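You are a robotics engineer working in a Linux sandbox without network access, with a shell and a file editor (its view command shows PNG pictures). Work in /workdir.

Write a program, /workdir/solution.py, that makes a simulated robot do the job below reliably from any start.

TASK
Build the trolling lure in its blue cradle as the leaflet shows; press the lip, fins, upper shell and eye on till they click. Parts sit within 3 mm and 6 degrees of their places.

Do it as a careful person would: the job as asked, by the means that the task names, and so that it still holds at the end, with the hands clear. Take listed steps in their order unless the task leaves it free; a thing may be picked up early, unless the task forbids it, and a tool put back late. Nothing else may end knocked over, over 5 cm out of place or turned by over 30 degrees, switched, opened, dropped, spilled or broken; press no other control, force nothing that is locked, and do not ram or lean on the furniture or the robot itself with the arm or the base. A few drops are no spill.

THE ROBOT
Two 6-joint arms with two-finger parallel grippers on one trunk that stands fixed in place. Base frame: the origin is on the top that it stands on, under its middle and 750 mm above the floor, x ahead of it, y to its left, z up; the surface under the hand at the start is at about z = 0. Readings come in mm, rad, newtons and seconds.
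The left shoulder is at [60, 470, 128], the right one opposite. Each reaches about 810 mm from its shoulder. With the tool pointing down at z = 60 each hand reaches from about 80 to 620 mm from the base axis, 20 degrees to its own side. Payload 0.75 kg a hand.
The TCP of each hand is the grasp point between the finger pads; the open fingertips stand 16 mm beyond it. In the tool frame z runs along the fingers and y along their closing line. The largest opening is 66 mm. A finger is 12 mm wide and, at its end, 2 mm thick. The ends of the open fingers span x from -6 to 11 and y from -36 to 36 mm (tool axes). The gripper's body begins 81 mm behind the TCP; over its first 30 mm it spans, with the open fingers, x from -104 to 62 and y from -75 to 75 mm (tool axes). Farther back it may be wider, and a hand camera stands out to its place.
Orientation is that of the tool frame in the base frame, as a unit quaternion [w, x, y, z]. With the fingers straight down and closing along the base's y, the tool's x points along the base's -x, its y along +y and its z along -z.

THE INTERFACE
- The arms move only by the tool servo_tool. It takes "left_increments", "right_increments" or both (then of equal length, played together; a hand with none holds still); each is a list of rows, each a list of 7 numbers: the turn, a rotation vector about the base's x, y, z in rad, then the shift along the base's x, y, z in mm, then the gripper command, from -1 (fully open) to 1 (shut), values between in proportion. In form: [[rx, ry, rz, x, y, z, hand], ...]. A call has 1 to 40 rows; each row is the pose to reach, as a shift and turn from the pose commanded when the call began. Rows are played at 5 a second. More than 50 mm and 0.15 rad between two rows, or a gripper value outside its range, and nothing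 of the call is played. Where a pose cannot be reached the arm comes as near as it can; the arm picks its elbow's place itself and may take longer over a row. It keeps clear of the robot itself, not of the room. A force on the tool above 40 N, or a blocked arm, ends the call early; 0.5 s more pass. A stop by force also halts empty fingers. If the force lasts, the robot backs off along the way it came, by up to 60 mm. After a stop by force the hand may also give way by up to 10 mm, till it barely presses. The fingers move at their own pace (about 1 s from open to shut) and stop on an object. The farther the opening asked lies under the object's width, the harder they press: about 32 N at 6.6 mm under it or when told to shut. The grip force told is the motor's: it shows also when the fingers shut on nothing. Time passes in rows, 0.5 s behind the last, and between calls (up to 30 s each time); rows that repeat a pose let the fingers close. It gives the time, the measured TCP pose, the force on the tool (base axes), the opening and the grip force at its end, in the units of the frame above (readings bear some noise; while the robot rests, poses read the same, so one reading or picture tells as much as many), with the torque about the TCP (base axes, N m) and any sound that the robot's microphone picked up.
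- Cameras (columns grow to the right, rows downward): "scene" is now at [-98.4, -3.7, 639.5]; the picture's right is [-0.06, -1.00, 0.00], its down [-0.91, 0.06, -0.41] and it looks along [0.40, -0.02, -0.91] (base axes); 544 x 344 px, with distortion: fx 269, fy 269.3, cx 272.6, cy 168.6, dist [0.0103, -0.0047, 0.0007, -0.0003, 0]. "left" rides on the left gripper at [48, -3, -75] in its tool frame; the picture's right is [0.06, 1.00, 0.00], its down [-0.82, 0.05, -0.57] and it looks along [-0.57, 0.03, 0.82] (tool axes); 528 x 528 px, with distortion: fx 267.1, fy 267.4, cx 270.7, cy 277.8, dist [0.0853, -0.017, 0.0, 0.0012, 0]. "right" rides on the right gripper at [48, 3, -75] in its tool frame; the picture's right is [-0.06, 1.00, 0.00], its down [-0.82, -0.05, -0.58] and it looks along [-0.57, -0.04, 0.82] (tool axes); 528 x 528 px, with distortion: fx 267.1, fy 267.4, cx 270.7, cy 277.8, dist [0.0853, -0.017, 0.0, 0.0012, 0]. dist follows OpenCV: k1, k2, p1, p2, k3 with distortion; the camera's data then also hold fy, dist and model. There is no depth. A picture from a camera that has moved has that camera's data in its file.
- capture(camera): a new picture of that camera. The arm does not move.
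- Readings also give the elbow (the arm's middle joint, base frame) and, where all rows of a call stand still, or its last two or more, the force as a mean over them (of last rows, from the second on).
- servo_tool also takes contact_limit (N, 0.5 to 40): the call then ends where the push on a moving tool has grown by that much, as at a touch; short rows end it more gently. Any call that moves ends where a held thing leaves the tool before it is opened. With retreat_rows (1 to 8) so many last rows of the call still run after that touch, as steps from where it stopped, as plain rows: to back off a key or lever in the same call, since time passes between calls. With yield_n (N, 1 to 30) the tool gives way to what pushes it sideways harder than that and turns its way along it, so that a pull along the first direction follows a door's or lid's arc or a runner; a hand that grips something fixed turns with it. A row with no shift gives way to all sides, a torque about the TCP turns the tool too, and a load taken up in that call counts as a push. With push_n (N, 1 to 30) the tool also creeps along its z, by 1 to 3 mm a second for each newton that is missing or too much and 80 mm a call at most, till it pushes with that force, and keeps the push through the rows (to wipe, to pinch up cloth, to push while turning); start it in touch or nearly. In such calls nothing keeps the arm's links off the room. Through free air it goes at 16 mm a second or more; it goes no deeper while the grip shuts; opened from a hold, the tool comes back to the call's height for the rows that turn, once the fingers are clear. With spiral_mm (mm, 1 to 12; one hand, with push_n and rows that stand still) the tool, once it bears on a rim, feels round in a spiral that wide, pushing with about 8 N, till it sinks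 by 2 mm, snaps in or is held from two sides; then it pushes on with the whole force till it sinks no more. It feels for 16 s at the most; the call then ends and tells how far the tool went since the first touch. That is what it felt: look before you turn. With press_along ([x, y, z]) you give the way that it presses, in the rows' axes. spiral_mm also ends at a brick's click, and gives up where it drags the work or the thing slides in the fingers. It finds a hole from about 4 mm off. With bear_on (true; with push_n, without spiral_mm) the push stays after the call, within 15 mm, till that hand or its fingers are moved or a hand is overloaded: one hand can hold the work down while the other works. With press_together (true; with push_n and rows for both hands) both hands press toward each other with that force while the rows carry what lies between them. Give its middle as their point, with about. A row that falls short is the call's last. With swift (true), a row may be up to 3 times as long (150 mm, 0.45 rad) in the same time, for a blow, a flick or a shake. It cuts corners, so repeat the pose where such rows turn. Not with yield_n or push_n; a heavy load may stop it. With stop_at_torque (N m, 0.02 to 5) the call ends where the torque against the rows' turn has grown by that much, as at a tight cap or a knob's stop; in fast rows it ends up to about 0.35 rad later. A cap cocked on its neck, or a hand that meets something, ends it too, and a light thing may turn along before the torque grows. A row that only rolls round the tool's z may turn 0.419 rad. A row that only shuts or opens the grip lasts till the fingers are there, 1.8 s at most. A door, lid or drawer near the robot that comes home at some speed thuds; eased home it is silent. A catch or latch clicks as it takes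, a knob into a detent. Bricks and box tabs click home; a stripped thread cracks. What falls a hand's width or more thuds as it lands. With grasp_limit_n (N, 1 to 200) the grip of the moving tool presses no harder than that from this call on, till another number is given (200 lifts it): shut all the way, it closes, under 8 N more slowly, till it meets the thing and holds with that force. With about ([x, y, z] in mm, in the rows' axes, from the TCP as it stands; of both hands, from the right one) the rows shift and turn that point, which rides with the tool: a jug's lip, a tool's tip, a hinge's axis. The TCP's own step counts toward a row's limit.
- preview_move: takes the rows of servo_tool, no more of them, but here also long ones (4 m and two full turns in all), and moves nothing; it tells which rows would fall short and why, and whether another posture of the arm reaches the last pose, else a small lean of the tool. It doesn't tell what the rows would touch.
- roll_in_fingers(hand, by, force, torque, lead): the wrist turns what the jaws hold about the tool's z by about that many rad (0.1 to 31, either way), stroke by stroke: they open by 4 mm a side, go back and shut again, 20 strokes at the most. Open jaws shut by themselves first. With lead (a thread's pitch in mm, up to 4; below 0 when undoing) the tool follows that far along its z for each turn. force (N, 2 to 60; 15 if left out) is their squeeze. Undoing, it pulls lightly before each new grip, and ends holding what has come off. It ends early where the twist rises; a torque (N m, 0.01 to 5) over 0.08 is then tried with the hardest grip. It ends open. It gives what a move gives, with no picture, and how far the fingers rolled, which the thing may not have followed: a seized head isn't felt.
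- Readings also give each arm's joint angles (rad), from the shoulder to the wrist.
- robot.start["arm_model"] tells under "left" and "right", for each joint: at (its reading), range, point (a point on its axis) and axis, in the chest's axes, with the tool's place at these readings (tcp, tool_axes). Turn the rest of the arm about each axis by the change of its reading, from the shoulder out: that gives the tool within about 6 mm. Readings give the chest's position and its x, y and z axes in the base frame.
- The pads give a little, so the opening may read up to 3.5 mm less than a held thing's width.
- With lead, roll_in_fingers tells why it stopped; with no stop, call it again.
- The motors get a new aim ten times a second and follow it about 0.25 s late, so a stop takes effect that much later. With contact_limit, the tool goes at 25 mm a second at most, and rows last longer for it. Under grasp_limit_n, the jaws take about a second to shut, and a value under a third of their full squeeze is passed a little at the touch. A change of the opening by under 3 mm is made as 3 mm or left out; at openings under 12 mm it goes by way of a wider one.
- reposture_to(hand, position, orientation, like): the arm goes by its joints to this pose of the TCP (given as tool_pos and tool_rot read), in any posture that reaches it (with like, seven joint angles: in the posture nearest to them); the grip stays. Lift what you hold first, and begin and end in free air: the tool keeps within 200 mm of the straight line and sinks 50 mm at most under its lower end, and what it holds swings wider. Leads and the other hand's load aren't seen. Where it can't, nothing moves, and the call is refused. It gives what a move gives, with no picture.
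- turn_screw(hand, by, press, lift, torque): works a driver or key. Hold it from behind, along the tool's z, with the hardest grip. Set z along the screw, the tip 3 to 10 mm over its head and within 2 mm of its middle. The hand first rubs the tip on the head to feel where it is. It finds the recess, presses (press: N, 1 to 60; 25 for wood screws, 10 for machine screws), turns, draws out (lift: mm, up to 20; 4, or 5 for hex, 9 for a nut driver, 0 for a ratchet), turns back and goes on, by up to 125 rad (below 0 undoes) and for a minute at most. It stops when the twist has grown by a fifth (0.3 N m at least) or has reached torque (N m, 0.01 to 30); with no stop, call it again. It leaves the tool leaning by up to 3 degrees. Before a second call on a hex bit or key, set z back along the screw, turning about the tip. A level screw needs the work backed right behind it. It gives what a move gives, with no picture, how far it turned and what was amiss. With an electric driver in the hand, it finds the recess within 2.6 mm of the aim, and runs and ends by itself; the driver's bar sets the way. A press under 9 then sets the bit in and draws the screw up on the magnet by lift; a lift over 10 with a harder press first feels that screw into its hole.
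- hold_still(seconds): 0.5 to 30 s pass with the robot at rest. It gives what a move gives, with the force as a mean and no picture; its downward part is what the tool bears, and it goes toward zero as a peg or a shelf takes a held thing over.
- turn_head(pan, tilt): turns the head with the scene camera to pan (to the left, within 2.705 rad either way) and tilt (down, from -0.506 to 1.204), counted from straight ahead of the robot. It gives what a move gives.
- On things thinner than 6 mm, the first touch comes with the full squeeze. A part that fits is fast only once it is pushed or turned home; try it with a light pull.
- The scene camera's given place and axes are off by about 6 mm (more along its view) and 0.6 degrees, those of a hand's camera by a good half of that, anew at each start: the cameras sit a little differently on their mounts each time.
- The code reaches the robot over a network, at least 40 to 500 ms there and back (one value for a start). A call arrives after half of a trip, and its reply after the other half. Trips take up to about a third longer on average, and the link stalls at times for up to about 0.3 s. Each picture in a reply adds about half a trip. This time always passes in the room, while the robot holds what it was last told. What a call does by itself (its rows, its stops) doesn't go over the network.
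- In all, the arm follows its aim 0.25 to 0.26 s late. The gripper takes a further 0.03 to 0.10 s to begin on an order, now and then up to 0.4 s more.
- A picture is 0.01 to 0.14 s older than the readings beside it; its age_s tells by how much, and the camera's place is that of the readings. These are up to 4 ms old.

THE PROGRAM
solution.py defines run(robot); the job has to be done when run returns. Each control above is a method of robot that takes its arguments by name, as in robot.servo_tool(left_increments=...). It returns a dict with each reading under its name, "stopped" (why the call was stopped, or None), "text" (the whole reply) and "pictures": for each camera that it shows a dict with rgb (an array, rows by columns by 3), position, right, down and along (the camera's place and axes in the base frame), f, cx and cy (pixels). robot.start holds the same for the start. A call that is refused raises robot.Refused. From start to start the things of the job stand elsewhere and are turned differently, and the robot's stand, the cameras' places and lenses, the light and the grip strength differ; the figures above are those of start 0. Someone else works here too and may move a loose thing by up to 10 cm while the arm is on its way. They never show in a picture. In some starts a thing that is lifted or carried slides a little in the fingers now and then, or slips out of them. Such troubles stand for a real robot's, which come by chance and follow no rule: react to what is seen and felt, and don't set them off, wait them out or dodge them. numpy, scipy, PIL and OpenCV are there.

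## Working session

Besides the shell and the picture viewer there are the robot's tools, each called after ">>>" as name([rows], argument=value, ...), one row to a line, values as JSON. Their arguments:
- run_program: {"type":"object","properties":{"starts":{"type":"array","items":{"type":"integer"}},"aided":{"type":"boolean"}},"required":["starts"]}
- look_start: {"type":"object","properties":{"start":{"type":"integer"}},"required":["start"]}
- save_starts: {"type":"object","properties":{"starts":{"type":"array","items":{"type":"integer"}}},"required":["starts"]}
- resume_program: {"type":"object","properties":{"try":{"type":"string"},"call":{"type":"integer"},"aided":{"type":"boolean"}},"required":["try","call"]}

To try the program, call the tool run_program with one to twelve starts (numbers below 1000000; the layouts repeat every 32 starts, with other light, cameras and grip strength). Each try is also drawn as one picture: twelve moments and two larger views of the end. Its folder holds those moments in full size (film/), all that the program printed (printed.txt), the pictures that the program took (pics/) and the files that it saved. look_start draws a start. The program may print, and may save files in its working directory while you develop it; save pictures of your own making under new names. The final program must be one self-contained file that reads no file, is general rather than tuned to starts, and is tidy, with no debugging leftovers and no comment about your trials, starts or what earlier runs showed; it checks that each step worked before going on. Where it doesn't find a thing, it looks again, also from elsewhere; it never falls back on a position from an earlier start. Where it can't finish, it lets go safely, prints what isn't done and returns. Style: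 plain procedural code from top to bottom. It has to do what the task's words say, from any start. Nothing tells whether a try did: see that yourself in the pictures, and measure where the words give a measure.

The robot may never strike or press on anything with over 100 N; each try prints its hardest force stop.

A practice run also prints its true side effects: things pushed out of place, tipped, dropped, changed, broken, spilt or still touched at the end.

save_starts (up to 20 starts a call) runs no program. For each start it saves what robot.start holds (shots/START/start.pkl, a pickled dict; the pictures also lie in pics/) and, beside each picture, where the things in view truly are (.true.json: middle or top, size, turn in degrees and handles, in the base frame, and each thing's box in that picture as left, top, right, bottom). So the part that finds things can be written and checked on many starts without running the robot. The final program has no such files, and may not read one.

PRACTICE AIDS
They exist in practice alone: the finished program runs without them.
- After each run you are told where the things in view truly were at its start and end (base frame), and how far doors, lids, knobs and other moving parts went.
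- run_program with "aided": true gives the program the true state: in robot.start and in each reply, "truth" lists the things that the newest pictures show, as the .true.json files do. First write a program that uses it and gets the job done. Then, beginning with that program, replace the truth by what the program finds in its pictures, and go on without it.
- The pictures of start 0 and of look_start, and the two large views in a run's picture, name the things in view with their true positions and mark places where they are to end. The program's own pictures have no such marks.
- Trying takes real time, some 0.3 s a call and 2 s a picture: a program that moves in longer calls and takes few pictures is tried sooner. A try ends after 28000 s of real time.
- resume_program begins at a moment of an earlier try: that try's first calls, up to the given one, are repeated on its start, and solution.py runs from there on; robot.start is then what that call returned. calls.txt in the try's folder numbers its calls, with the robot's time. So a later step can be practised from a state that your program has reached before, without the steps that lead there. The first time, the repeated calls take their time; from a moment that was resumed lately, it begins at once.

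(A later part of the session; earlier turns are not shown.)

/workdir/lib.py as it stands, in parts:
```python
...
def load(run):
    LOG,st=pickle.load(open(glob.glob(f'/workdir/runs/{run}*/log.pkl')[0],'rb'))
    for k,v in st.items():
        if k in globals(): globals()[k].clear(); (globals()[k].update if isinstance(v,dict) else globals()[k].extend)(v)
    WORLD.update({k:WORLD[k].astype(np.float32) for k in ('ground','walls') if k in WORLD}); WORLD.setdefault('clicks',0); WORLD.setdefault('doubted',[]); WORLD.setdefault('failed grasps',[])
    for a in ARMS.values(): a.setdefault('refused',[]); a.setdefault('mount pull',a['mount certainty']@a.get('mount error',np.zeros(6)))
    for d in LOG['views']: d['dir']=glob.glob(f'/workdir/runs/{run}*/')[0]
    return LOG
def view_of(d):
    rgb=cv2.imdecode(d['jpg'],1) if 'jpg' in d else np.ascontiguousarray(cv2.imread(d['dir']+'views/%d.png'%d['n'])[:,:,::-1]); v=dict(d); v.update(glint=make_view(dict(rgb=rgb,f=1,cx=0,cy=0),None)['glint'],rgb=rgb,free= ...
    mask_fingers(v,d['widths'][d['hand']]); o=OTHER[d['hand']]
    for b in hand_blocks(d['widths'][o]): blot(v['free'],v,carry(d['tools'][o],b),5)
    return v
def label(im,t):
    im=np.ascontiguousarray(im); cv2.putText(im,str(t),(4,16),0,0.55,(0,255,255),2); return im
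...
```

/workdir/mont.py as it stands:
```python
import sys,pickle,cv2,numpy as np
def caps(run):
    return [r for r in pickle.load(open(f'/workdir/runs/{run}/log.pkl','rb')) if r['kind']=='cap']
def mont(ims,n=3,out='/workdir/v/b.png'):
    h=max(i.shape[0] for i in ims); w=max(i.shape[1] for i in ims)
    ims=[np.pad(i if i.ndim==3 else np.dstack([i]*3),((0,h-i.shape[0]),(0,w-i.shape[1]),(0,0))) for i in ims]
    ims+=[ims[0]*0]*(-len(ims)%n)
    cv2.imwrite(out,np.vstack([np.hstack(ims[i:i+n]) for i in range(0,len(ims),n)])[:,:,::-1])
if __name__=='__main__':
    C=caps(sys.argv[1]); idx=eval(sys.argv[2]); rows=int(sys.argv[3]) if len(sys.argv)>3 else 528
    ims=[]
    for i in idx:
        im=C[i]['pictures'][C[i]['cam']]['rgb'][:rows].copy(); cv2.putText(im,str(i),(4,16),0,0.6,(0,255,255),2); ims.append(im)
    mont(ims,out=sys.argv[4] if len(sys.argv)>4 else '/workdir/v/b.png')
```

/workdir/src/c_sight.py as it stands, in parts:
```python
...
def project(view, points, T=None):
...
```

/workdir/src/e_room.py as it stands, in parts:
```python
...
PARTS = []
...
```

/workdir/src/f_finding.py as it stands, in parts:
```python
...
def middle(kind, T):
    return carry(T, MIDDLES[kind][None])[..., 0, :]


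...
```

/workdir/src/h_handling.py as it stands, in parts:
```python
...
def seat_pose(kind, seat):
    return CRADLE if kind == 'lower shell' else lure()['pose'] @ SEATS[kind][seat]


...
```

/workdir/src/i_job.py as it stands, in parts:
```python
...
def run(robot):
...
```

>>> run_program(starts=[28,29,30,31,74,48,51,52,55,56,57,58])

```text
start 28: the program ran to its end; ended at 2489 s after 1225 calls; force stops 0; side effects: none; picture: runs/038_start28/film.png
truly, at the start (base frame, mm): lower lure shell middle [368.0, 129.0, 24.0], turned -90.0 degrees; lead ballast weight middle [171.0, 329.0, 11.0], turned -60.0 degrees; lead ballast weight middle [126.0, -65.0, 21.0], turned 141.0 degrees; brass ballast weight middle [172.0, 248.0, 20.0], turned 32.0 degrees; brass ballast weight middle [205.0, 320.0, 5.0], turned 169.0 degrees; rattle ball middle [288.0, 322.0, 6.0], turned -99.0 degrees; rattle ball middle [276.0, 220.0, 24.0], turned -90.0 degrees; rattle ball middle [308.0, -163.0, 16.0], turned 170.0 degrees; hook swivel middle [290.0, 88.0, 23.0], turned -90.0 degrees; hook swivel middle [290.0, 26.0, 23.0], turned -90.0 degrees; hook swivel middle [290.0, -36.0, 23.0], turned -90.0 degrees; diving lip middle [278.0, -95.0, 26.0], turned 139.0 degrees; tail fin middle [145.0, -266.0, 19.0], turned -86.0 degrees; back fin middle [271.0, -318.0, 9.0], turned 62.0 degrees; belly fin middle [112.0, -140.0, 4.0], turned -46.0 degrees; upper lure shell middle [368.0, -140.0, 30.0], turned -90.0 degrees
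truly, at the end (base frame, mm): lower lure shell middle [196.0, 1.0, 34.0], turned -90.0 degrees; hook swivel middle [198.0, 103.0, 44.0], turned 90.0 degrees; hook swivel middle [173.0, 65.0, 44.0], turned -178.0 degrees; hook swivel middle [179.0, -51.0, 44.0], turned 179.0 degrees; diving lip middle [170.0, 103.0, 44.0], turned -89.0 degrees; tail fin middle [196.0, -113.0, 44.0], turned -90.0 degrees; back fin middle [224.0, -26.0, 44.0], turned -90.0 degrees; belly fin middle [177.0, -80.0, 44.0], turned -90.0 degrees; upper lure shell middle [196.0, 1.0, 54.0], turned -90.0 degrees; lure eye middle [200.0, 81.0, 62.0], turned 9.0 degrees; paint box middle [349.0, -690.0, 8.0], turned -175.0 degrees; steel parts dish middle [529.0, 600.0, 21.0], turned 90.0 degrees; lure cradle middle [196.0, 3.0, 26.0], turned -90.0 degrees; lure work board middle [268.0, 0.0, 15.0], turned -90.0 degrees; leaflet middle [543.0, 51.0, 133.0], turned -91.0 degrees
The lure is built.
calls 1225 pics 270 sim t 2489 real 3394 cpu 182

start 29: the program ran to its end; ended at 1493 s after 979 calls; force stops 0; side effects: none; picture: runs/038_start29/film.png
truly, at the start (base frame, mm): lower lure shell middle [318.0, 129.0, 24.0], turned -90.0 degrees; lead ballast weight middle [88.0, 149.0, 21.0], turned -6.0 degrees; lead ballast weight middle [310.0, 306.0, 21.0], turned -48.0 degrees; brass ballast weight middle [178.0, 182.0, 20.0], turned -5.0 degrees; brass ballast weight middle [119.0, 191.0, 20.0], turned -164.0 degrees; rattle ball middle [370.0, 80.0, 6.0], turned 82.0 degrees; rattle ball middle [393.0, 134.0, 6.0], turned -172.0 degrees; hook swivel middle [240.0, 88.0, 23.0], turned -90.0 degrees; hook swivel middle [240.0, 26.0, 23.0], turned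 -90.0 degrees; hook swivel middle [240.0, -36.0, 23.0], turned -90.0 degrees; diving lip middle [216.0, -160.0, 26.0], turned -87.0 degrees; tail fin middle [63.0, -188.0, 8.0], turned 92.0 degrees; back fin middle [193.0, -336.0, 4.0], turned 167.0 degrees; belly fin middle [159.0, -256.0, 18.0], turned -148.0 degrees; upper lure shell middle [318.0, -140.0, 30.0], turned -90.0 degrees; lure eye middle [251.0, -279.0, 17.0], turned -35.0 degrees
truly, at the end (base frame, mm): lower lure shell middle [146.0, 1.0, 34.0], turned -90.0 degrees; hook swivel middle [147.0, 103.0, 44.0], turned 91.0 degrees; hook swivel middle [123.0, 65.0, 44.0], turned -180.0 degrees; diving lip middle [121.0, 104.0, 44.0], turned -90.0 degrees; tail fin middle [146.0, -112.0, 44.0], turned -90.0 degrees; back fin middle [174.0, -25.0, 44.0], turned -90.0 degrees; belly fin middle [127.0, -80.0, 44.0], turned -90.0 degrees; upper lure shell middle [146.0, 1.0, 54.0], turned -90.0 degrees; lure eye middle [151.0, 81.0, 62.0], turned -170.0 degrees; steel parts dish middle [479.0, 600.0, 21.0], turned 90.0 degrees; paint box middle [299.0, -690.0, 8.0], turned -175.0 degrees; lure work board middle [218.0, 0.0, 15.0], turned -90.0 degrees; lure cradle middle [146.0, 3.0, 26.0], turned -90.0 degrees; tall glass middle [501.0, -701.0, 75.0], turned 90.0 degrees; leaflet middle [495.0, -21.0, 133.0], turned -90.0 degrees
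The lure is built.
calls 979 pics 222 sim t 1493 real 2230 cpu 135

start 30: the program ran to its end; ended at 1724 s after 1067 calls; force stops 0; side effects: none; picture: runs/038_start30/film.png
truly, at the start (base frame, mm): lower lure shell middle [368.0, 179.0, 24.0], turned -90.0 degrees; lead ballast weight middle [129.0, 298.0, 21.0], turned -61.0 degrees; lead ballast weight middle [319.0, 305.0, 21.0], turned -154.0 degrees; brass ballast weight middle [156.0, 222.0, 20.0], turned -169.0 degrees; brass ballast weight middle [139.0, 263.0, 20.0], turned 136.0 degrees; rattle ball middle [214.0, 221.0, 16.0], turned -134.0 degrees; rattle ball middle [320.0, 222.0, 16.0], turned -8.0 degrees; rattle ball middle [322.0, 81.0, 16.0], turned 88.0 degrees; hook swivel middle [290.0, 138.0, 23.0], turned -90.0 degrees; hook swivel middle [290.0, 76.0, 23.0], turned -90.0 degrees; hook swivel middle [290.0, 14.0, 23.0], turned -90.0 degrees; diving lip middle [277.0, -159.0, 26.0], turned 57.0 degrees; tail fin middle [126.0, -199.0, 12.0], turned 56.0 degrees; back fin middle [270.0, -290.0, 4.0], turned -132.0 degrees; belly fin middle [214.0, -180.0, 14.0], turned 161.0 degrees; upper lure shell middle [368.0, -90.0, 30.0], turned -90.0 degrees
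truly, at the end (base frame, mm): lower lure shell middle [196.0, 51.0, 34.0], turned -90.0 degrees; hook swivel middle [173.0, 115.0, 44.0], turned -180.0 degrees; hook swivel middle [198.0, 152.0, 44.0], turned 90.0 degrees; diving lip middle [171.0, 153.0, 44.0], turned -90.0 degrees; tail fin middle [196.0, -63.0, 44.0], turned -90.0 degrees; back fin middle [224.0, 24.0, 44.0], turned -90.0 degrees; belly fin middle [177.0, -30.0, 44.0], turned -91.0 degrees; upper lure shell middle [196.0, 51.0, 54.0], turned -90.0 degrees; lure eye middle [201.0, 131.0, 62.0], turned 143.0 degrees; paint box middle [349.0, -640.0, 8.0], turned -175.0 degrees; lure work board middle [268.0, 50.0, 15.0], turned -90.0 degrees; lure cradle middle [196.0, 52.0, 26.0], turned -90.0 degrees; leaflet middle [539.0, 88.0, 133.0], turned -91.0 degrees; steel parts dish middle [529.0, 650.0, 21.0], turned 90.0 degrees
The lure is built.
calls 1067 pics 231 sim t 1724 real 2623 cpu 142

start 31: the program ran to its end; ended at 1934 s after 1080 calls; force stops 0; side effects: none; picture: runs/038_start31/film.png
truly, at the start (base frame, mm): lower lure shell middle [318.0, 179.0, 24.0], turned -90.0 degrees; lead ballast weight middle [84.0, 282.0, 21.0], turned 47.0 degrees; lead ballast weight middle [281.0, 320.0, 21.0], turned 132.0 degrees; brass ballast weight middle [137.0, 349.0, 20.0], turned -65.0 degrees; brass ballast weight middle [64.0, 30.0, 10.0], turned -119.0 degrees; rattle ball middle [292.0, 52.0, 16.0], turned 138.0 degrees; hook swivel middle [240.0, 138.0, 23.0], turned -90.0 degrees; hook swivel middle [240.0, 76.0, 23.0], turned -90.0 degrees; hook swivel middle [240.0, 14.0, 23.0], turned -90.0 degrees; diving lip middle [246.0, -83.0, 31.0],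 turned -130.0 degrees; tail fin middle [113.0, -207.0, 24.0], turned -90.0 degrees; back fin middle [224.0, -262.0, 11.0], turned 7.0 degrees; belly fin middle [94.0, -127.0, 14.0], turned 26.0 degrees; upper lure shell middle [318.0, -90.0, 30.0], turned -90.0 degrees; lure eye middle [317.0, -219.0, 17.0], turned 112.0 degrees; leaflet middle [494.0, 39.0, 133.0], turned -90.0 degrees
truly, at the end (base frame, mm): lower lure shell middle [146.0, 51.0, 34.0], turned -90.0 degrees; hook swivel middle [123.0, 115.0, 44.0], turned -179.0 degrees; hook swivel middle [148.0, 153.0, 44.0], turned 91.0 degrees; hook swivel middle [129.0, 0.0, 44.0], turned 180.0 degrees; diving lip middle [121.0, 153.0, 44.0], turned -90.0 degrees; tail fin middle [146.0, -63.0, 44.0], turned -90.0 degrees; back fin middle [174.0, 24.0, 44.0], turned -92.0 degrees; belly fin middle [127.0, -30.0, 44.0], turned -91.0 degrees; upper lure shell middle [146.0, 51.0, 54.0], turned -90.0 degrees; lure eye middle [151.0, 131.0, 62.0], turned -81.0 degrees; paint box middle [299.0, -640.0, 8.0], turned -175.0 degrees; lure work board middle [218.0, 50.0, 15.0], turned -90.0 degrees; lure cradle middle [146.0, 53.0, 26.0], turned -90.0 degrees; steel parts dish middle [479.0, 650.0, 21.0], turned 90.0 degrees; tall glass middle [501.0, -651.0, 75.0], turned 90.0 degrees; leaflet middle [494.0, 39.0, 133.0], turned -90.0 degrees
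The lure is built.
calls 1080 pics 242 sim t 1934 real 2808 cpu 146

start 74: the program ran to its end; ended at 1597 s after 1003 calls; force stops 4, the hardest at 40 N; side effects: none; picture: runs/038_start74/film.png
truly, at the start (base frame, mm): lower lure shell middle [318.0, 129.0, 24.0], turned -90.0 degrees; lead ballast weight middle [94.0, 231.0, 21.0], turned 30.0 degrees; lead ballast weight middle [138.0, 168.0, 21.0], turned -137.0 degrees; brass ballast weight middle [169.0, 163.0, 20.0], turned 66.0 degrees; brass ballast weight middle [202.0, 207.0, 20.0], turned 147.0 degrees; rattle ball middle [265.0, 164.0, 16.0], turned -72.0 degrees; rattle ball middle [559.0, 186.0, 6.0], turned 81.0 degrees; hook swivel middle [240.0, 88.0, 23.0], turned -90.0 degrees; hook swivel middle [240.0, 26.0, 23.0], turned -90.0 degrees; hook swivel middle [240.0, -36.0, 23.0], turned -90.0 degrees; diving lip middle [212.0, -227.0, 26.0], turned -165.0 degrees; tail fin middle [82.0, -248.0, 16.0], turned 64.0 degrees; back fin middle [259.0, -312.0, 11.0], turned 58.0 degrees; belly fin middle [106.0, -180.0, 14.0], turned 43.0 degrees; upper lure shell middle [318.0, -140.0, 30.0], turned -90.0 degrees; lure eye middle [261.0, -245.0, 17.0], turned 2.0 degrees
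truly, at the end (base frame, mm): lower lure shell middle [146.0, 1.0, 34.0], turned -90.0 degrees; hook swivel middle [148.0, 103.0, 44.0], turned 92.0 degrees; hook swivel middle [123.0, 66.0, 44.0], turned -179.0 degrees; diving lip middle [121.0, 103.0, 44.0], turned -90.0 degrees; tail fin middle [146.0, -112.0, 44.0], turned -90.0 degrees; back fin middle [174.0, -26.0, 44.0], turned -90.0 degrees; belly fin middle [127.0, -80.0, 44.0], turned -91.0 degrees; upper lure shell middle [146.0, 1.0, 54.0], turned -90.0 degrees; lure eye middle [151.0, 81.0, 62.0], turned -42.0 degrees; steel parts dish middle [479.0, 600.0, 21.0], turned 90.0 degrees; paint box middle [299.0, -690.0, 8.0], turned -175.0 degrees; leaflet middle [478.0, -75.0, 133.0], turned -86.0 degrees; lure work board middle [218.0, 0.0, 15.0], turned -90.0 degrees; lure cradle middle [146.0, 3.0, 26.0], turned -90.0 degrees; tall glass middle [501.0, -701.0, 75.0], turned 90.0 degrees
The lure is built.
calls 1003 pics 215 sim t 1597 real 2424 cpu 145

start 48: the program ran to its end; ended at 1666 s after 1003 calls; force stops 0; side effects: none; picture: runs/038_start48/film.png
truly, at the start (base frame, mm): lower lure shell middle [318.0, 179.0, 24.0], turned -90.0 degrees; lead ballast weight middle [308.0, 369.0, 11.0], turned 16.0 degrees; lead ballast weight middle [228.0, 378.0, 11.0], turned 162.0 degrees; brass ballast weight middle [105.0, 225.0, 20.0], turned -104.0 degrees; brass ballast weight middle [141.0, 255.0, 20.0], turned 158.0 degrees; rattle ball middle [383.0, 98.0, 6.0], turned -21.0 degrees; hook swivel middle [240.0, 138.0, 23.0], turned -90.0 degrees; hook swivel middle [240.0, 76.0, 23.0], turned -90.0 degrees; hook swivel middle [240.0, 14.0, 23.0],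 turned -90.0 degrees; diving lip middle [258.0, -118.0, 26.0], turned -2.0 degrees; tail fin middle [127.0, -188.0, 19.0], turned 174.0 degrees; back fin middle [188.0, -211.0, 24.0], turned -90.0 degrees; belly fin middle [54.0, -104.0, 4.0], turned -154.0 degrees; upper lure shell middle [318.0, -90.0, 30.0], turned -90.0 degrees; lure eye middle [244.0, -228.0, 17.0], turned 174.0 degrees; leaflet middle [485.0, 50.0, 133.0], turned -90.0 degrees
truly, at the end (base frame, mm): lower lure shell middle [146.0, 51.0, 34.0], turned -90.0 degrees; hook swivel middle [123.0, 116.0, 44.0], turned 180.0 degrees; hook swivel middle [148.0, 153.0, 44.0], turned 90.0 degrees; diving lip middle [120.0, 153.0, 44.0], turned -90.0 degrees; tail fin middle [146.0, -63.0, 44.0], turned -90.0 degrees; back fin middle [173.0, 24.0, 44.0], turned -91.0 degrees; belly fin middle [127.0, -30.0, 44.0], turned -92.0 degrees; upper lure shell middle [146.0, 51.0, 54.0], turned -90.0 degrees; lure eye middle [151.0, 131.0, 62.0], turned -26.0 degrees; paint box middle [299.0, -640.0, 8.0], turned -175.0 degrees; art brush middle [484.0, -637.0, 126.0], turned 140.0 degrees; art brush middle [479.0, -654.0, 126.0], turned -172.0 degrees; art brush middle [486.0, -665.0, 125.0], turned -175.0 degrees; lure work board middle [218.0, 50.0, 15.0], turned -90.0 degrees; lure cradle middle [146.0, 53.0, 26.0], turned -90.0 degrees; leaflet middle [485.0, 50.0, 133.0], turned -90.0 degrees
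The lure is built.
calls 1003 pics 220 sim t 1666 real 2666 cpu 137

start 51: the program ran to its end; ended at 1506 s after 881 calls; force stops 0; side effects: none; picture: runs/038_start51/film.png
truly, at the start (base frame, mm): lower lure shell middle [368.0, 179.0, 24.0], turned -90.0 degrees; lead ballast weight middle [279.0, 382.0, 6.0], turned 180.0 degrees; lead ballast weight middle [242.0, 304.0, 21.0], turned 166.0 degrees; brass ballast weight middle [235.0, 198.0, 20.0], turned -35.0 degrees; brass ballast weight middle [117.0, 297.0, 10.0], turned 152.0 degrees; rattle ball middle [261.0, 47.0, 16.0], turned 168.0 degrees; hook swivel middle [290.0, 138.0, 23.0], turned -90.0 degrees; hook swivel middle [290.0, 76.0, 23.0], turned -90.0 degrees; hook swivel middle [290.0, 14.0, 23.0], turned -90.0 degrees; diving lip middle [296.0, -83.0, 31.0], turned -130.0 degrees; tail fin middle [219.0, -217.0, 19.0], turned -89.0 degrees; back fin middle [308.0, -278.0, 8.0], turned -165.0 degrees; belly fin middle [174.0, -112.0, 14.0], turned 110.0 degrees; upper lure shell middle [368.0, -90.0, 30.0], turned -90.0 degrees; lure eye middle [285.0, -200.0, 17.0], turned -87.0 degrees; leaflet middle [534.0, -67.0, 133.0], turned -88.0 degrees
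truly, at the end (base frame, mm): lower lure shell middle [196.0, 51.0, 34.0], turned -90.0 degrees; hook swivel middle [173.0, 115.0, 44.0], turned -180.0 degrees; hook swivel middle [179.0, -1.0, 44.0], turned -180.0 degrees; diving lip middle [171.0, 153.0, 44.0], turned -90.0 degrees; tail fin middle [196.0, -63.0, 44.0], turned -91.0 degrees; back fin middle [224.0, 24.0, 44.0], turned -90.0 degrees; belly fin middle [177.0, -31.0, 44.0], turned -89.0 degrees; upper lure shell middle [196.0, 51.0, 54.0], turned -90.0 degrees; lure eye middle [201.0, 131.0, 62.0], turned 61.0 degrees; paint box middle [349.0, -640.0, 8.0], turned -175.0 degrees; lure work board middle [268.0, 50.0, 15.0], turned -90.0 degrees; lure cradle middle [196.0, 53.0, 26.0], turned -90.0 degrees; art brush middle [536.0, -665.0, 125.0], turned -175.0 degrees; leaflet middle [534.0, -67.0, 133.0], turned -88.0 degrees; tall glass middle [551.0, -651.0, 75.0], turned 90.0 degrees; steel parts dish middle [529.0, 650.0, 21.0], turned 90.0 degrees
The lure is built.
calls 881 pics 220 sim t 1506 real 2231 cpu 134

start 52: the program ran to its end; ended at 1738 s after 992 calls; force stops 0; side effects: none; picture: runs/038_start52/film.png
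truly, at the start (base frame, mm): lower lure shell middle [418.0, 79.0, 24.0], turned -90.0 degrees; lead ballast weight middle [226.0, 118.0, 21.0], turned 47.0 degrees; lead ballast weight middle [204.0, 253.0, 21.0], turned 143.0 degrees; brass ballast weight middle [447.0, 220.0, 20.0], turned -105.0 degrees; brass ballast weight middle [391.0, 225.0, 20.0], turned 48.0 degrees; rattle ball middle [348.0, 253.0, 16.0], turned -121.0 degrees; rattle ball middle [307.0, 166.0, 16.0], turned 95.0 degrees; rattle ball middle [395.0, -49.0, 16.0], turned -55.0 degrees; hook swivel middle [340.0, 38.0, 23.0], turned -90.0 degrees; hook swivel middle [340.0, -24.0, 23.0], turned -90.0 degrees; hook swivel middle [340.0, -86.0, 23.0], turned -90.0 degrees; diving lip middle [346.0, -183.0, 31.0], turned -130.0 degrees; tail fin middle [167.0, -216.0, 10.0], turned -174.0 degrees; back fin middle [318.0, -383.0, 4.0], turned 26.0 degrees; belly fin middle [264.0, -202.0, 14.0], turned 3.0 degrees; upper lure shell middle [418.0, -190.0, 30.0], turned -90.0 degrees
truly, at the end (base frame, mm): lower lure shell middle [246.0, -48.0, 34.0], turned -90.0 degrees; hook swivel middle [248.0, 54.0, 44.0], turned 90.0 degrees; hook swivel middle [230.0, -100.0, 44.0], turned -180.0 degrees; hook swivel middle [224.0, 15.0, 44.0], turned -180.0 degrees; diving lip middle [221.0, 54.0, 44.0], turned -90.0 degrees; tail fin middle [246.0, -162.0, 44.0], turned -91.0 degrees; back fin middle [274.0, -75.0, 44.0], turned -90.0 degrees; belly fin middle [228.0, -130.0, 44.0], turned -90.0 degrees; upper lure shell middle [246.0, -48.0, 54.0], turned -90.0 degrees; lure eye middle [251.0, 32.0, 62.0], turned -90.0 degrees; lure cradle middle [246.0, -47.0, 26.0], turned -90.0 degrees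; lure work board middle [318.0, -50.0, 15.0], turned -90.0 degrees; steel parts dish middle [579.0, 550.0, 21.0], turned 90.0 degrees; paint box middle [399.0, -740.0, 8.0], turned -175.0 degrees; leaflet middle [587.0, -100.0, 133.0], turned -88.0 degrees
The lure is built.
calls 992 pics 220 sim t 1738 real 2483 cpu 124

start 55: the program ran to its end; ended at 2889 s after 1074 calls; force stops 0; side effects: none; picture: runs/038_start55/film.png
truly, at the start (base frame, mm): lower lure shell middle [318.0, 179.0, 24.0], turned -90.0 degrees; lead ballast weight middle [329.0, 347.0, 21.0], turned -56.0 degrees; lead ballast weight middle [119.0, 349.0, 21.0], turned 55.0 degrees; brass ballast weight middle [93.0, 196.0, 20.0], turned -59.0 degrees; brass ballast weight middle [113.0, 253.0, 20.0], turned 131.0 degrees; rattle ball middle [244.0, 240.0, 16.0], turned 44.0 degrees; rattle ball middle [395.0, 185.0, 6.0], turned 80.0 degrees; hook swivel middle [240.0, 138.0, 23.0], turned -90.0 degrees; hook swivel middle [240.0, 76.0, 23.0], turned -90.0 degrees; hook swivel middle [240.0, 14.0, 23.0], turned -90.0 degrees; diving lip middle [235.0, -160.0, 26.0], turned -50.0 degrees; tail fin middle [74.0, -205.0, 12.0], turned -34.0 degrees; back fin middle [306.0, -255.0, 12.0], turned -23.0 degrees; belly fin middle [72.0, -100.0, 11.0], turned -88.0 degrees; upper lure shell middle [318.0, -90.0, 30.0], turned -90.0 degrees; lure eye middle [242.0, -219.0, 17.0], turned -7.0 degrees
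truly, at the end (base frame, mm): lower lure shell middle [146.0, 52.0, 34.0], turned -90.0 degrees; lead ballast weight middle [136.0, 93.0, 44.0], turned -120.0 degrees; lead ballast weight middle [136.0, 69.0, 44.0], turned -150.0 degrees; brass ballast weight middle [137.0, 44.0, 44.0], turned -58.0 degrees; brass ballast weight middle [139.0, 22.0, 44.0], turned 123.0 degrees; rattle ball middle [156.0, 87.0, 44.0], turned 110.0 degrees; rattle ball middle [156.0, 113.0, 44.0], turned 74.0 degrees; rattle ball middle [156.0, 60.0, 44.0], turned -149.0 degrees; hook swivel middle [123.0, 117.0, 44.0], turned -180.0 degrees; hook swivel middle [129.0, 1.0, 44.0], turned -179.0 degrees; hook swivel middle [148.0, 154.0, 44.0], turned 91.0 degrees; diving lip middle [235.0, -160.0, 26.0], turned -50.0 degrees; tail fin middle [74.0, -205.0, 12.0], turned -34.0 degrees; back fin middle [306.0, -256.0, 12.0], turned -23.0 degrees; belly fin middle [71.0, -100.0, 11.0], turned -88.0 degrees; upper lure shell middle [318.0, -90.0, 30.0], turned -90.0 degrees
swivel FAILED; Not done: swivel, lip, belly fin, back fin, tail fin, upper shell, eye
calls 1074 pics 337 sim t 2889 real 4231 cpu 1306

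start 56: the program ran to its end; ended at 1387 s after 871 calls; force stops 0; side effects: none; picture: runs/038_start56/film.png
truly, at the start (base frame, mm): lower lure shell middle [318.0, 79.0, 24.0], turned -90.0 degrees; lead ballast weight middle [140.0, 213.0, 21.0], turned -152.0 degrees; lead ballast weight middle [60.0, 79.0, 6.0], turned -90.0 degrees; brass ballast weight middle [356.0, 207.0, 20.0], turned 167.0 degrees; brass ballast weight middle [120.0, 152.0, 20.0], turned -167.0 degrees; rattle ball middle [77.0, 214.0, 16.0], turned -44.0 degrees; rattle ball middle [238.0, 152.0, 16.0], turned -103.0 degrees; rattle ball middle [384.0, -86.0, 6.0], turned 5.0 degrees; hook swivel middle [240.0, 38.0, 23.0], turned -90.0 degrees; hook swivel middle [240.0, -24.0, 23.0], turned -90.0 degrees; hook swivel middle [240.0, -86.0, 23.0], turned -90.0 degrees; diving lip middle [236.0, -149.0, 26.0], turned -140.0 degrees; tail fin middle [87.0, -317.0, 14.0], turned -68.0 degrees; back fin middle [232.0, -308.0, 14.0], turned 125.0 degrees; belly fin middle [108.0, -220.0, 14.0], turned -117.0 degrees; upper lure shell middle [318.0, -190.0, 30.0], turned -90.0 degrees
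truly, at the end (base frame, mm): lower lure shell middle [146.0, -47.0, 34.0], turned -90.0 degrees; hook swivel middle [148.0, 54.0, 44.0], turned 90.0 degrees; hook swivel middle [123.0, 16.0, 44.0], turned -180.0 degrees; diving lip middle [121.0, 55.0, 44.0], turned -90.0 degrees; tail fin middle [146.0, -161.0, 44.0], turned -91.0 degrees; back fin middle [174.0, -74.0, 44.0], turned -89.0 degrees; belly fin middle [127.0, -129.0, 44.0], turned -91.0 degrees; upper lure shell middle [146.0, -48.0, 54.0], turned -90.0 degrees; lure eye middle [151.0, 32.0, 62.0], turned 1.0 degrees; steel parts dish middle [479.0, 550.0, 21.0], turned 90.0 degrees; leaflet middle [486.0, -123.0, 133.0], turned -90.0 degrees; lure work board middle [218.0, -50.0, 15.0], turned -90.0 degrees; lure cradle middle [146.0, -47.0, 26.0], turned -90.0 degrees; paint box middle [299.0, -740.0, 8.0], turned -175.0 degrees
The lure is built.
calls 871 pics 205 sim t 1387 real 2194 cpu 142

start 57: the program ran to its end; ended at 2734 s after 1473 calls; force stops 0; side effects: none; picture: runs/038_start57/film.png
truly, at the start (base frame, mm): lower lure shell middle [418.0, 79.0, 24.0], turned -90.0 degrees; lead ballast weight middle [166.0, 231.0, 11.0], turned -27.0 degrees; lead ballast weight middle [284.0, 155.0, 21.0], turned -77.0 degrees; brass ballast weight middle [419.0, 231.0, 20.0], turned -12.0 degrees; brass ballast weight middle [315.0, 275.0, 10.0], turned 22.0 degrees; rattle ball middle [313.0, -90.0, 16.0], turned 136.0 degrees; rattle ball middle [345.0, 98.0, 16.0], turned -169.0 degrees; hook swivel middle [340.0, 38.0, 23.0], turned -90.0 degrees; hook swivel middle [340.0, -24.0, 23.0], turned -90.0 degrees; hook swivel middle [340.0, -86.0,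 23.0], turned -90.0 degrees; diving lip middle [346.0, -183.0, 31.0], turned -130.0 degrees; tail fin middle [179.0, -287.0, 12.0], turned 22.0 degrees; back fin middle [289.0, -254.0, 14.0], turned 79.0 degrees; belly fin middle [148.0, -169.0, 4.0], turned 32.0 degrees; upper lure shell middle [418.0, -190.0, 30.0], turned -90.0 degrees; lure eye middle [426.0, -328.0, 17.0], turned 146.0 degrees
truly, at the end (base frame, mm): lower lure shell middle [247.0, -47.0, 34.0], turned -90.0 degrees; hook swivel middle [248.0, 54.0, 44.0], turned 90.0 degrees; hook swivel middle [231.0, -99.0, 44.0], turned 180.0 degrees; diving lip middle [221.0, 55.0, 44.0], turned -90.0 degrees; tail fin middle [248.0, -161.0, 44.0], turned -90.0 degrees; back fin middle [275.0, -74.0, 44.0], turned -90.0 degrees; belly fin middle [229.0, -129.0, 44.0], turned -91.0 degrees; upper lure shell middle [247.0, -47.0, 54.0], turned -89.0 degrees; lure eye middle [251.0, 33.0, 62.0], turned -17.0 degrees; lure cradle middle [247.0, -47.0, 26.0], turned -90.0 degrees; lure work board middle [318.0, -50.0, 15.0], turned -90.0 degrees; steel parts dish middle [579.0, 550.0, 21.0], turned 90.0 degrees; paint box middle [399.0, -740.0, 8.0], turned -175.0 degrees
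The lure is built.
calls 1473 pics 333 sim t 2734 real 3864 cpu 247

start 58: the program ran to its end; ended at 2025 s after 1102 calls; force stops 0; side effects: none; picture: runs/038_start58/film.png
truly, at the start (base frame, mm): lower lure shell middle [418.0, 229.0, 24.0], turned -90.0 degrees; lead ballast weight middle [162.0, 256.0, 11.0], turned -132.0 degrees; lead ballast weight middle [371.0, 395.0, 21.0], turned 45.0 degrees; brass ballast weight middle [184.0, 347.0, 20.0], turned 27.0 degrees; brass ballast weight middle [219.0, 291.0, 20.0], turned 127.0 degrees; rattle ball middle [366.0, 232.0, 16.0], turned 28.0 degrees; hook swivel middle [340.0, 188.0, 23.0], turned -90.0 degrees; hook swivel middle [340.0, 126.0, 23.0], turned -90.0 degrees; hook swivel middle [340.0, 64.0, 23.0], turned -90.0 degrees; diving lip middle [338.0, -114.0, 26.0], turned -15.0 degrees; tail fin middle [213.0, -157.0, 24.0], turned -90.0 degrees; back fin middle [314.0, -252.0, 4.0], turned 41.0 degrees; belly fin middle [267.0, -53.0, 14.0], turned -177.0 degrees; upper lure shell middle [418.0, -40.0, 30.0], turned -90.0 degrees; lure eye middle [379.0, -196.0, 17.0], turned -167.0 degrees; lure cradle middle [246.0, 103.0, 26.0], turned -90.0 degrees
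truly, at the end (base frame, mm): lower lure shell middle [246.0, 102.0, 34.0], turned -90.0 degrees; hook swivel middle [223.0, 166.0, 44.0], turned 180.0 degrees; hook swivel middle [248.0, 204.0, 44.0], turned 90.0 degrees; diving lip middle [221.0, 204.0, 44.0], turned -90.0 degrees; tail fin middle [246.0, -12.0, 44.0], turned -89.0 degrees; back fin middle [274.0, 75.0, 44.0], turned -89.0 degrees; belly fin middle [227.0, 21.0, 44.0], turned -91.0 degrees; upper lure shell middle [246.0, 102.0, 54.0], turned -90.0 degrees; lure eye middle [251.0, 182.0, 62.0], turned 152.0 degrees; paint box middle [399.0, -590.0, 8.0], turned -175.0 degrees; lure cradle middle [246.0, 103.0, 26.0], turned -90.0 degrees; lure work board middle [318.0, 100.0, 15.0], turned -90.0 degrees; art brush middle [595.0, -581.0, 126.0], turned 108.0 degrees; tall glass middle [601.0, -601.0, 75.0], turned 90.0 degrees
The lure is built.
calls 1102 pics 234 sim t 2025 real 3013 cpu 140
```

```bash
cd /workdir; python3 sm.py 038_start55 swivel | cut -c1-900; python3 sm.py 038_start74 ball | cut -c1-1500; python3 sm.py 038 . odd | grep -v "^55.*swivel\|^74.*ball" | sed -E 's/\{down [^}]*\}/D/g; s/<snap>/!/g; s/\{escape[^}]*\}/E/g; s/\{swing [^}]*\}//g' | cut -c1-420
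```

```text
55 615 swivel 0: L0.1 w8.4@634 mm h0.3 s.45
55 655 swivel 1: L1.3 w8.4@672 mm h-0.1 s.74
55 692 swivel 2: L1.4 w8.4@716 mm h1.7 s.43 {rolled } Lr25. <stoppedinrow6(> w0.0@754 SS Linf SSSSS Linf S Linf SS Rr58. Linf SS Linf S Linf SSSS Linf SSSSSS Rr22. c.14 SS Linf SSSS Linf SSSSSSSS Lr25. <stoppedinrow6(> w0.0@896 SSSSSS Linf SSS Linf S Linf SS Linf SSSSSS Linf SSSSSS Linf SSSSSSS Rr32. c.20 SSSSSS Rr15. c.17 SSSSSS Linf S Linf SSSS {park both}
74 332 ball 0: L0.1 w10.2@348 mmm h3.9 s.78
74 381 ball 1: L0.7 w10.2@400 mm h3.5 s.58
74 425 ball 2: L32. w10.2@440 <stoppedinrow7(> <stoppedinrow4(> <stoppedinrow3(> <stoppedinrow4(> <stoppedinrow3(> {down [0.3 1.2 0.8] r[ 0.3 -0.2 0.1] [ 0.1 -0.} L0.4 w10.2@485 m h4.4 s.86
28 68 lower shell 0: L0.9 <stoppedinrow7(> w0.0@82 L1.4 w51.7@106 mm h-0.0
28 267 brass 1: L10. w20.4@279 Lr41. w20.4@302 Lr26. w20.4@323 Lr26. w20.4@344 Lr41. w20.4@370 Lr41. w20.4@391 Lr41. w20.4@412 Lr41. w20.4@434 Lr26. w20.4@459 Lr41. w20.4@480 Lr41. w9.4@503 D L5.1 w9.5@534 mmm h0.7 s.51
28 827 lip 0: R2.2 w1.8@846 mmmmm h1.4 p24 s.59 POKE1.2 p15 ! p18
28 920 belly fin 0: Rr14. w7.5@938 D R0.7 w7.5@970 mmm h1.5 p18 ! p21
28 1162 eye 0: R2.0 w12.3@1180 mm h0.5 p24 s.59 POKE0.9 p27 ! p30 {park both}
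29 68 lower shell 0: L0.8 w51.8@83 mmmmm h2.2
29 552 lip 0: R2.2 w1.9@564 mmmmm h1.1 p24 s.52 POKE-0.0 p24 s.39 POKE-0.5 p12 ! p15
29 660 belly fin 0: R1.1 w7.4@679 mm h1.4 p24 s.11 s.13 {strayed belly fin@[-95.1 -79.4 37.6] s0.71 [-10.} R3.0 w7.4@732 mm h1.0 p18 ! p21
30 68 lower shell 0: L0.8 w51.7@82 mmmmm h1.9 {reseat }
30 534 swivel 1: L1.3 w8.5@555 mmmm h-0.1 s.52
30 641 lip 0: L3.4 w1.8@660 mm h2.2 p24 s.64 POKE1.1 p12 ! p15
30 765 back fin 0: R1.3 w7.5@783 mmmm h2.5 p24 s.45 {park both} POKE1.3 p18 ! p21
30 912 upper shell 0: R0.9 w53.0@932 mmmmm h5.5 p24 s.65 POKE0.4 p24 ! p27
31 68 lower shell 0: L0.8 w51.8@81 mmmmm h4.1
31 629 belly fin 0: R0.7 w7.6@645 <stoppedinrow27> {LOST belly fin@[-109.7 -89.8 75.6] s0.71} S Rr38. w7.6@674 D S R0.7 w8.0@703 mm h1.5 p18 ! p21
31 732 back fin 0: R1.3 w8.0@747 m h1.2 p24 s.13 s.16 S {strayed back fin@[-45.5 -27.9 45.2] s0.61 [-0.5 } L0.7 w7.6@795 mmm h0.9 p18 ! p21
31 880 upper shell 0: R0.8 w52.8@900 {LOST upper shell@[-73.6 1.8 78.3] s0.75} L1.0 w52.5@929 mmmmm h2.1 p24 s.71 POKE-0.5 p24 ! p27
31 1013 eye 0: R2.6 w12.5@1029 mmmm h1.2 p18 ! p21 {park both}
48 68 lower shell 0: L0.8 w51.7@84 mmmm h1.8
48 264 brass 1: L0.1 w9.4@279 mmmm h1.2 s.44
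48 551 lip 0: R4.0 w1.8@567 mm h6.9 <stoppedinrow3(> f1.7 p24 s.61 POKE1.1 p24 s.35 POKE1.3 p15 ! p18
48 695 back fin 0: R0.9 w7.6@708 mmmm h1.2 p24 s.61 POKE1.2 p18 ! p21
48 769 tail fin 0: R0.2 w7.6@786 mm h1.6 p24 s.68 POKE1.1 p18 ! p21 E s.64 s.52 s.56 s.45 s.49 s.77 s.70 s.91 s.91 s.91
48 840 upper shell 0: R0.8 w52.6@863 mm h5.3 p24 s.68 POKE0.2 p30 s.65 POKE-2.5 p24 ! p27
48 938 eye 0: R2.6 w12.4@954 mm h5.0 <stoppedinrow3(> f1.9 p24 s.49 POKE2.2 p15 ! p18 {park both}
51 68 lower shell 0: L0.8 w51.9@83 mmmm h2.1
51 178 lead 1: S L0.1 w11.3@237 mm h-0.2 s.74
51 556 lip 0: L2.4 w2.0@579 mm h6.9 <stoppedinrow3(> f0.9 p18 ! p21
51 610 belly fin 0: R0.7 w7.4@625 mmm h6.4 <stoppedinrow3(> f1.3 p24 s.56 POKE1.0 p21 ! p24
52 228 brass 1: L0.9 w9.6@243 mmmm h10.2 <[-0.7,1.3,-1.0> f8.9 mmm h1.6 s.52
52 384 ball 2: L2.2 w10.1@402 mmm h2.7 s.00 s.87
52 585 lip 0: R1.6 w1.7@602 mmmmm h7.7 <stoppedinrow3(> f1.5 p15 ! p18
52 785 tail fin 0: R0.3 w7.5@801 mm h1.3 p24 s.76 POKE1.0 p21 ! p24 s.51 s.61 s.45 s.55 s.52 s.76 s.91 s.87 s.91 s.80
52 858 upper shell 0: R0.1 w53.1@882 mm h6.9 p24 s.62 POKE-1.2 p24 ! p27
55 68 lower shell 0: L0.8 w51.8@80 mmmm h0.4
55 131 lead 0: L0.1 c.22 S L0.0 <stoppedinrow8(> w0.0@158 L0.1 w11.5@181 mm h-0.1 s.66
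55 201 lead 1: L3.1 w11.5@222 <stoppedinrow4(> {LOST lead@[-77.6 235.9 107. ] s0.62} SSSSSSSSS L12. w21.1@304 SSSSS Lr17. w11.5@342 D S L0.0 w11.5@371 mm h2.2 s.69
56 154 lead 1: Lr21. w11.5@172 D L0.2 w11.5@201 mm h0.5 s.62
56 545 lip 0: R1.5 w1.8@564 mmm h0.4 p24 s.55 POKE0.2 p15 ! p18
56 825 eye 0: R0.5 w12.5@844 mm h8.8 <stoppedinrow3(> f3.2 {park both}
57 144 lead 1: S L0.4 w11.5@203 mm h0.7 s.67
57 483 swivel 1: R1.7 w8.5@496 <stoppedinrow3(> {LOST swivel@[-95.8 67.9 64.8] s0.78} s.15 s.20 S {strayed swivel@[-136.3 86.4 15.9] s0.61 [-63.2 1} L2.2 w8.5@530 mmmm h2.4 s.36
57 574 swivel 2: Lr26. w8.5@592 D Lr17. w8.5@618 D SSS R1.5 w8.5@659 mmmm h1.4 s.78
57 748 belly fin 0: Rr36. w7.7@771 D S R8.6 w0.0@801 R10. w7.7@828 D R0.7 w7.7@862 mm h1.7 p18 ! p21
57 933 tail fin 0: R0.2 w7.7@951 mmmmm h2.2 p18 ! p21 s.63 s.39 {rolled } s.56 s.50 s.91 s.91 s.91 s.76 s.76 s.41
57 1019 swivel 1: Lr25. w7.7@1038 <stoppedinrow6(> D SSSS Lr21. w8.5@1072 D L1.4 w8.5@1108 mm h0.7 s.58 s.51 s.58 s.54 s.91 s.87 s.87 s.82 s.76 s.61 s.62
57 1141 upper shell 0: R0.1 w52.5@1154 mmmmm h1.8 p18 ! p21 <pop> s.65 POKE-0.7 p24 ! p27 <pop> s.64 POKE-0.7 p21 ! p24
57 1245 eye 0: R0.9 w12.5@1264 mmmmm h5.0 <[2.3,-0.8,4.3]> f9.3 mm h7.5 <[0.4,1.0,0.4]> f7.4 mmmmm h2.5 p24 s.51 POKE1.1 p30 s.43 POKE1.5 p30 s.43 {unclicked } L0.3 w12.5@1446 mm h0.8 p15 ! p18 {park both}
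58 68 lower shell 0: L0.8 w51.8@84 mmmmm h2.1
58 154 lead 0: L0.1 w11.5@170 mmm h9.2 <[-0.5,-0.5,-0.> f-0.0 s.61
58 374 ball 1: L0.8 w10.2@391 mmmm h3.7 s.00 s.87
58 440 ball 2: L1.3 w10.2@457 mmmm h4.5 s.85
58 537 swivel 1: L1.3 w8.4@550 mmmm h1.3 s.53
58 648 lip 0: Rr11. w1.9@666 D L1.6 w1.9@701 mm h0.8 p15 ! p18
58 789 back fin 0: R2.2 w7.8@810 mmmm h2.5 p15 ! p18 {reseat }
58 1003 eye 0: R4.6 w12.4@1025 mmm h5.8 <stoppedinrow3(> f2.3 p24 s.27 s.54 POKE1.0 p15 ! p18 {park both}
74 68 lower shell 0: L0.9 w51.8@80 mmmmm h2.5
74 629 lip 0: R2.4 w1.9@642 mm h7.4 <stoppedinrow3(> f0.8 p24 s.38 POKE1.2 p24 s.54 POKE-0.3 p15 ! p18
```

```bash
cd /workdir; cat hv.py vw.py; awk '$1>=716 && $1<=775' runs/038_start55/trace.txt | cut -c1-170 | head -40; ls runs/038_start55/views | sed 's/.png//' | sort -n | awk '$1>=716 && $1<=790' | tr '\n' ' '
```

```text
# hv.py size mm run.start:call[:count] ... crops round the held part (or the part of the tag) at the last looks before call, with the pose fitted from them
exec(open('lib.py').read())
size=int(sys.argv[1]); R=float(sys.argv[2]); ims=[]
for a in sys.argv[3:]:
    run,n,*c=a.split(':'); L=load(run.replace('.','_start')); V=[d for d in L['views'] if d['n']<=int(n)][-int(c[0] if c else 2):]
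    for d in V:
        v=view_of(d); PARTS[:]=d['parts']
        held=[p for p in PARTS if p['hand']]
        cand=[p for p in PARTS if p['kind']==d['tag'][0]] or [p for e in L['views'] if e['n']<=d['n'] for p in e['parts'] if p['kind']==d['tag'][0]][-1:]
        p=(held or [min(cand,key=lambda p:np.linalg.norm(p['pose'][:3,3]-d['tools'][d['hand']][:3,3]))])[0]
        top=([q for q in PARTS if q['kind']=='upper shell' and q['seat']==0] or [lure()])[0]
        r=R*267/np.linalg.norm(v['pose'][:3,3]-p['pose'][:3,3])
        ims.append(label(crop(views_on(p,[v])[0],p['kind'],p['pose'],r=r,size=size,also=[(top['kind'],top['pose'])]*(top is not p)),'%s:%d %s'%(run[-2:],d['n'],d['hand'][0])))
mont(ims,1560//size)
# vw.py size run.start:call[:count] ... whole pictures
exec(open('lib.py').read())
size=int(sys.argv[1]); ims=[]
for a in sys.argv[2:]:
    run,n,*c=a.split(':'); L=load(run.replace('.','_start')); V=[d for d in L['views'] if d['n']>=int(n)][:int(c[0] if c else 1)]
    for d in V: ims.append(label(cv2.resize((255*(view_of(d)['rgb']/255.)**.75).astype(np.uint8),(size,size),interpolation=cv2.INTER_AREA),'%s:%d %s'%(run[-2:],d['n'],d['hand'][0])))
mont(ims,1560//size)
716 lifted 8.40
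719 watch right 15093 239 [ 0.64 0.62 -0.45] 0.08
723 lure [-72.1 1.8 44.5] r[ 0.1 -0.3 0. ] 0.72
723 held [-0.2 -0.1 0.2] r[-1.4 -0.8 0.8] 0.59
723 miss [ 1.5 -2. -6.5] r[ 0.6 -1.2 1.1]
727 lure [-72. 1.9 44.6] r[ 0.1 -0.4 0. ] 0.71
727 held [ 0.3 -0.1 -0.1] r[-0.1 1.1 -0.9] 0.57
727 miss [-0.4 0.2 -0.3] r[-0.3 1.2 -0.6]
730 low [-0.46 -0.04 1.74] [-0.01 0.8 15.2 ]
736 lure [-72. 1.4 44.5] r[ 0.1 -0.2 -0. ] 0.70
736 seat [-0.1 -0.1 0.3] r[-0.1 0.2 0.5] 0.43 2
736 rolled
736 plan left swivel@[-88.6 -50.6 44.4] s0.74 True 25.39
746 confirm swivel@[-88.6 -50.6 44.4] s0.74 swivel@[-88.6 -50. 44.6] s0.69
746 rested [ 1. -0.2 4.8] r[ 3.1 -1.1 0.2] 0.35 0.69
752 at left [ 0.5 0.2 -0.8] r[-2. 0.7 -0.4] lean 3 45.40
753 shut 8.10
754 reply stopped in row 6 (left hand): the held thing left the tool; the commanded p
754 lifted 0.00
761 search swivel 2 False {'swivel': 1}
761 rested [-0.3 -1.1 4.1] r[45.6 -5.9 -4.8] 0.46 0.63
761 search swivel 2 True {}
761 plan left swivel@[-88.9 -49. 45.5] s0.63 False inf
766 search swivel 2 False {'swivel': 1}
766 search swivel 2 True {'swivel': 1}
774 search swivel 6 False {'swivel': 1}
774 search swivel 6 True {'swivel': 1}
722 723 726 727 735 736 742 744 746 759 761 764 766 768 770 772 774 777 779 782 784 787 789 
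```

```bash
cd /workdir; cat > t89.py <<'EOF'
exec(open('lib.py').read())
def seatviews(run,ns,seat,size=260,mm=26,kind='swivel'):
    L=load(run); ims=[]
    for d in L['views']:
        if d['n'] in ns:
            v=view_of(d); PARTS[:]=d['parts']; T=seat_pose(kind,seat); c=middle(kind,T)
            r=mm*267/np.linalg.norm(v['pose'][:3,3]-c); u=project(v,c[None])[0]; s=size/2/r
            ims.append(label(cv2.warpAffine((255*(v['rgb']/255.)**.7).astype(np.uint8),np.array([[s,0,size/2-s*u[0]],[0,s,size/2-s*u[1]]]),(size,size),flags=cv2.INTER_CUBIC),'%s:%d %s'%(run[-2:],d['n'],d['hand'][0])))
    return ims
if __name__=='__main__':
    mont(seatviews('038_start55',(735,736,742,744,746,759,761,764),2)+seatviews('038_start55',[d['n'] for d in load('038_start55')['views'] if 880<d['n']<910][:4],2),6)
EOF
python3 t89.py
```

```text
(no output)
```

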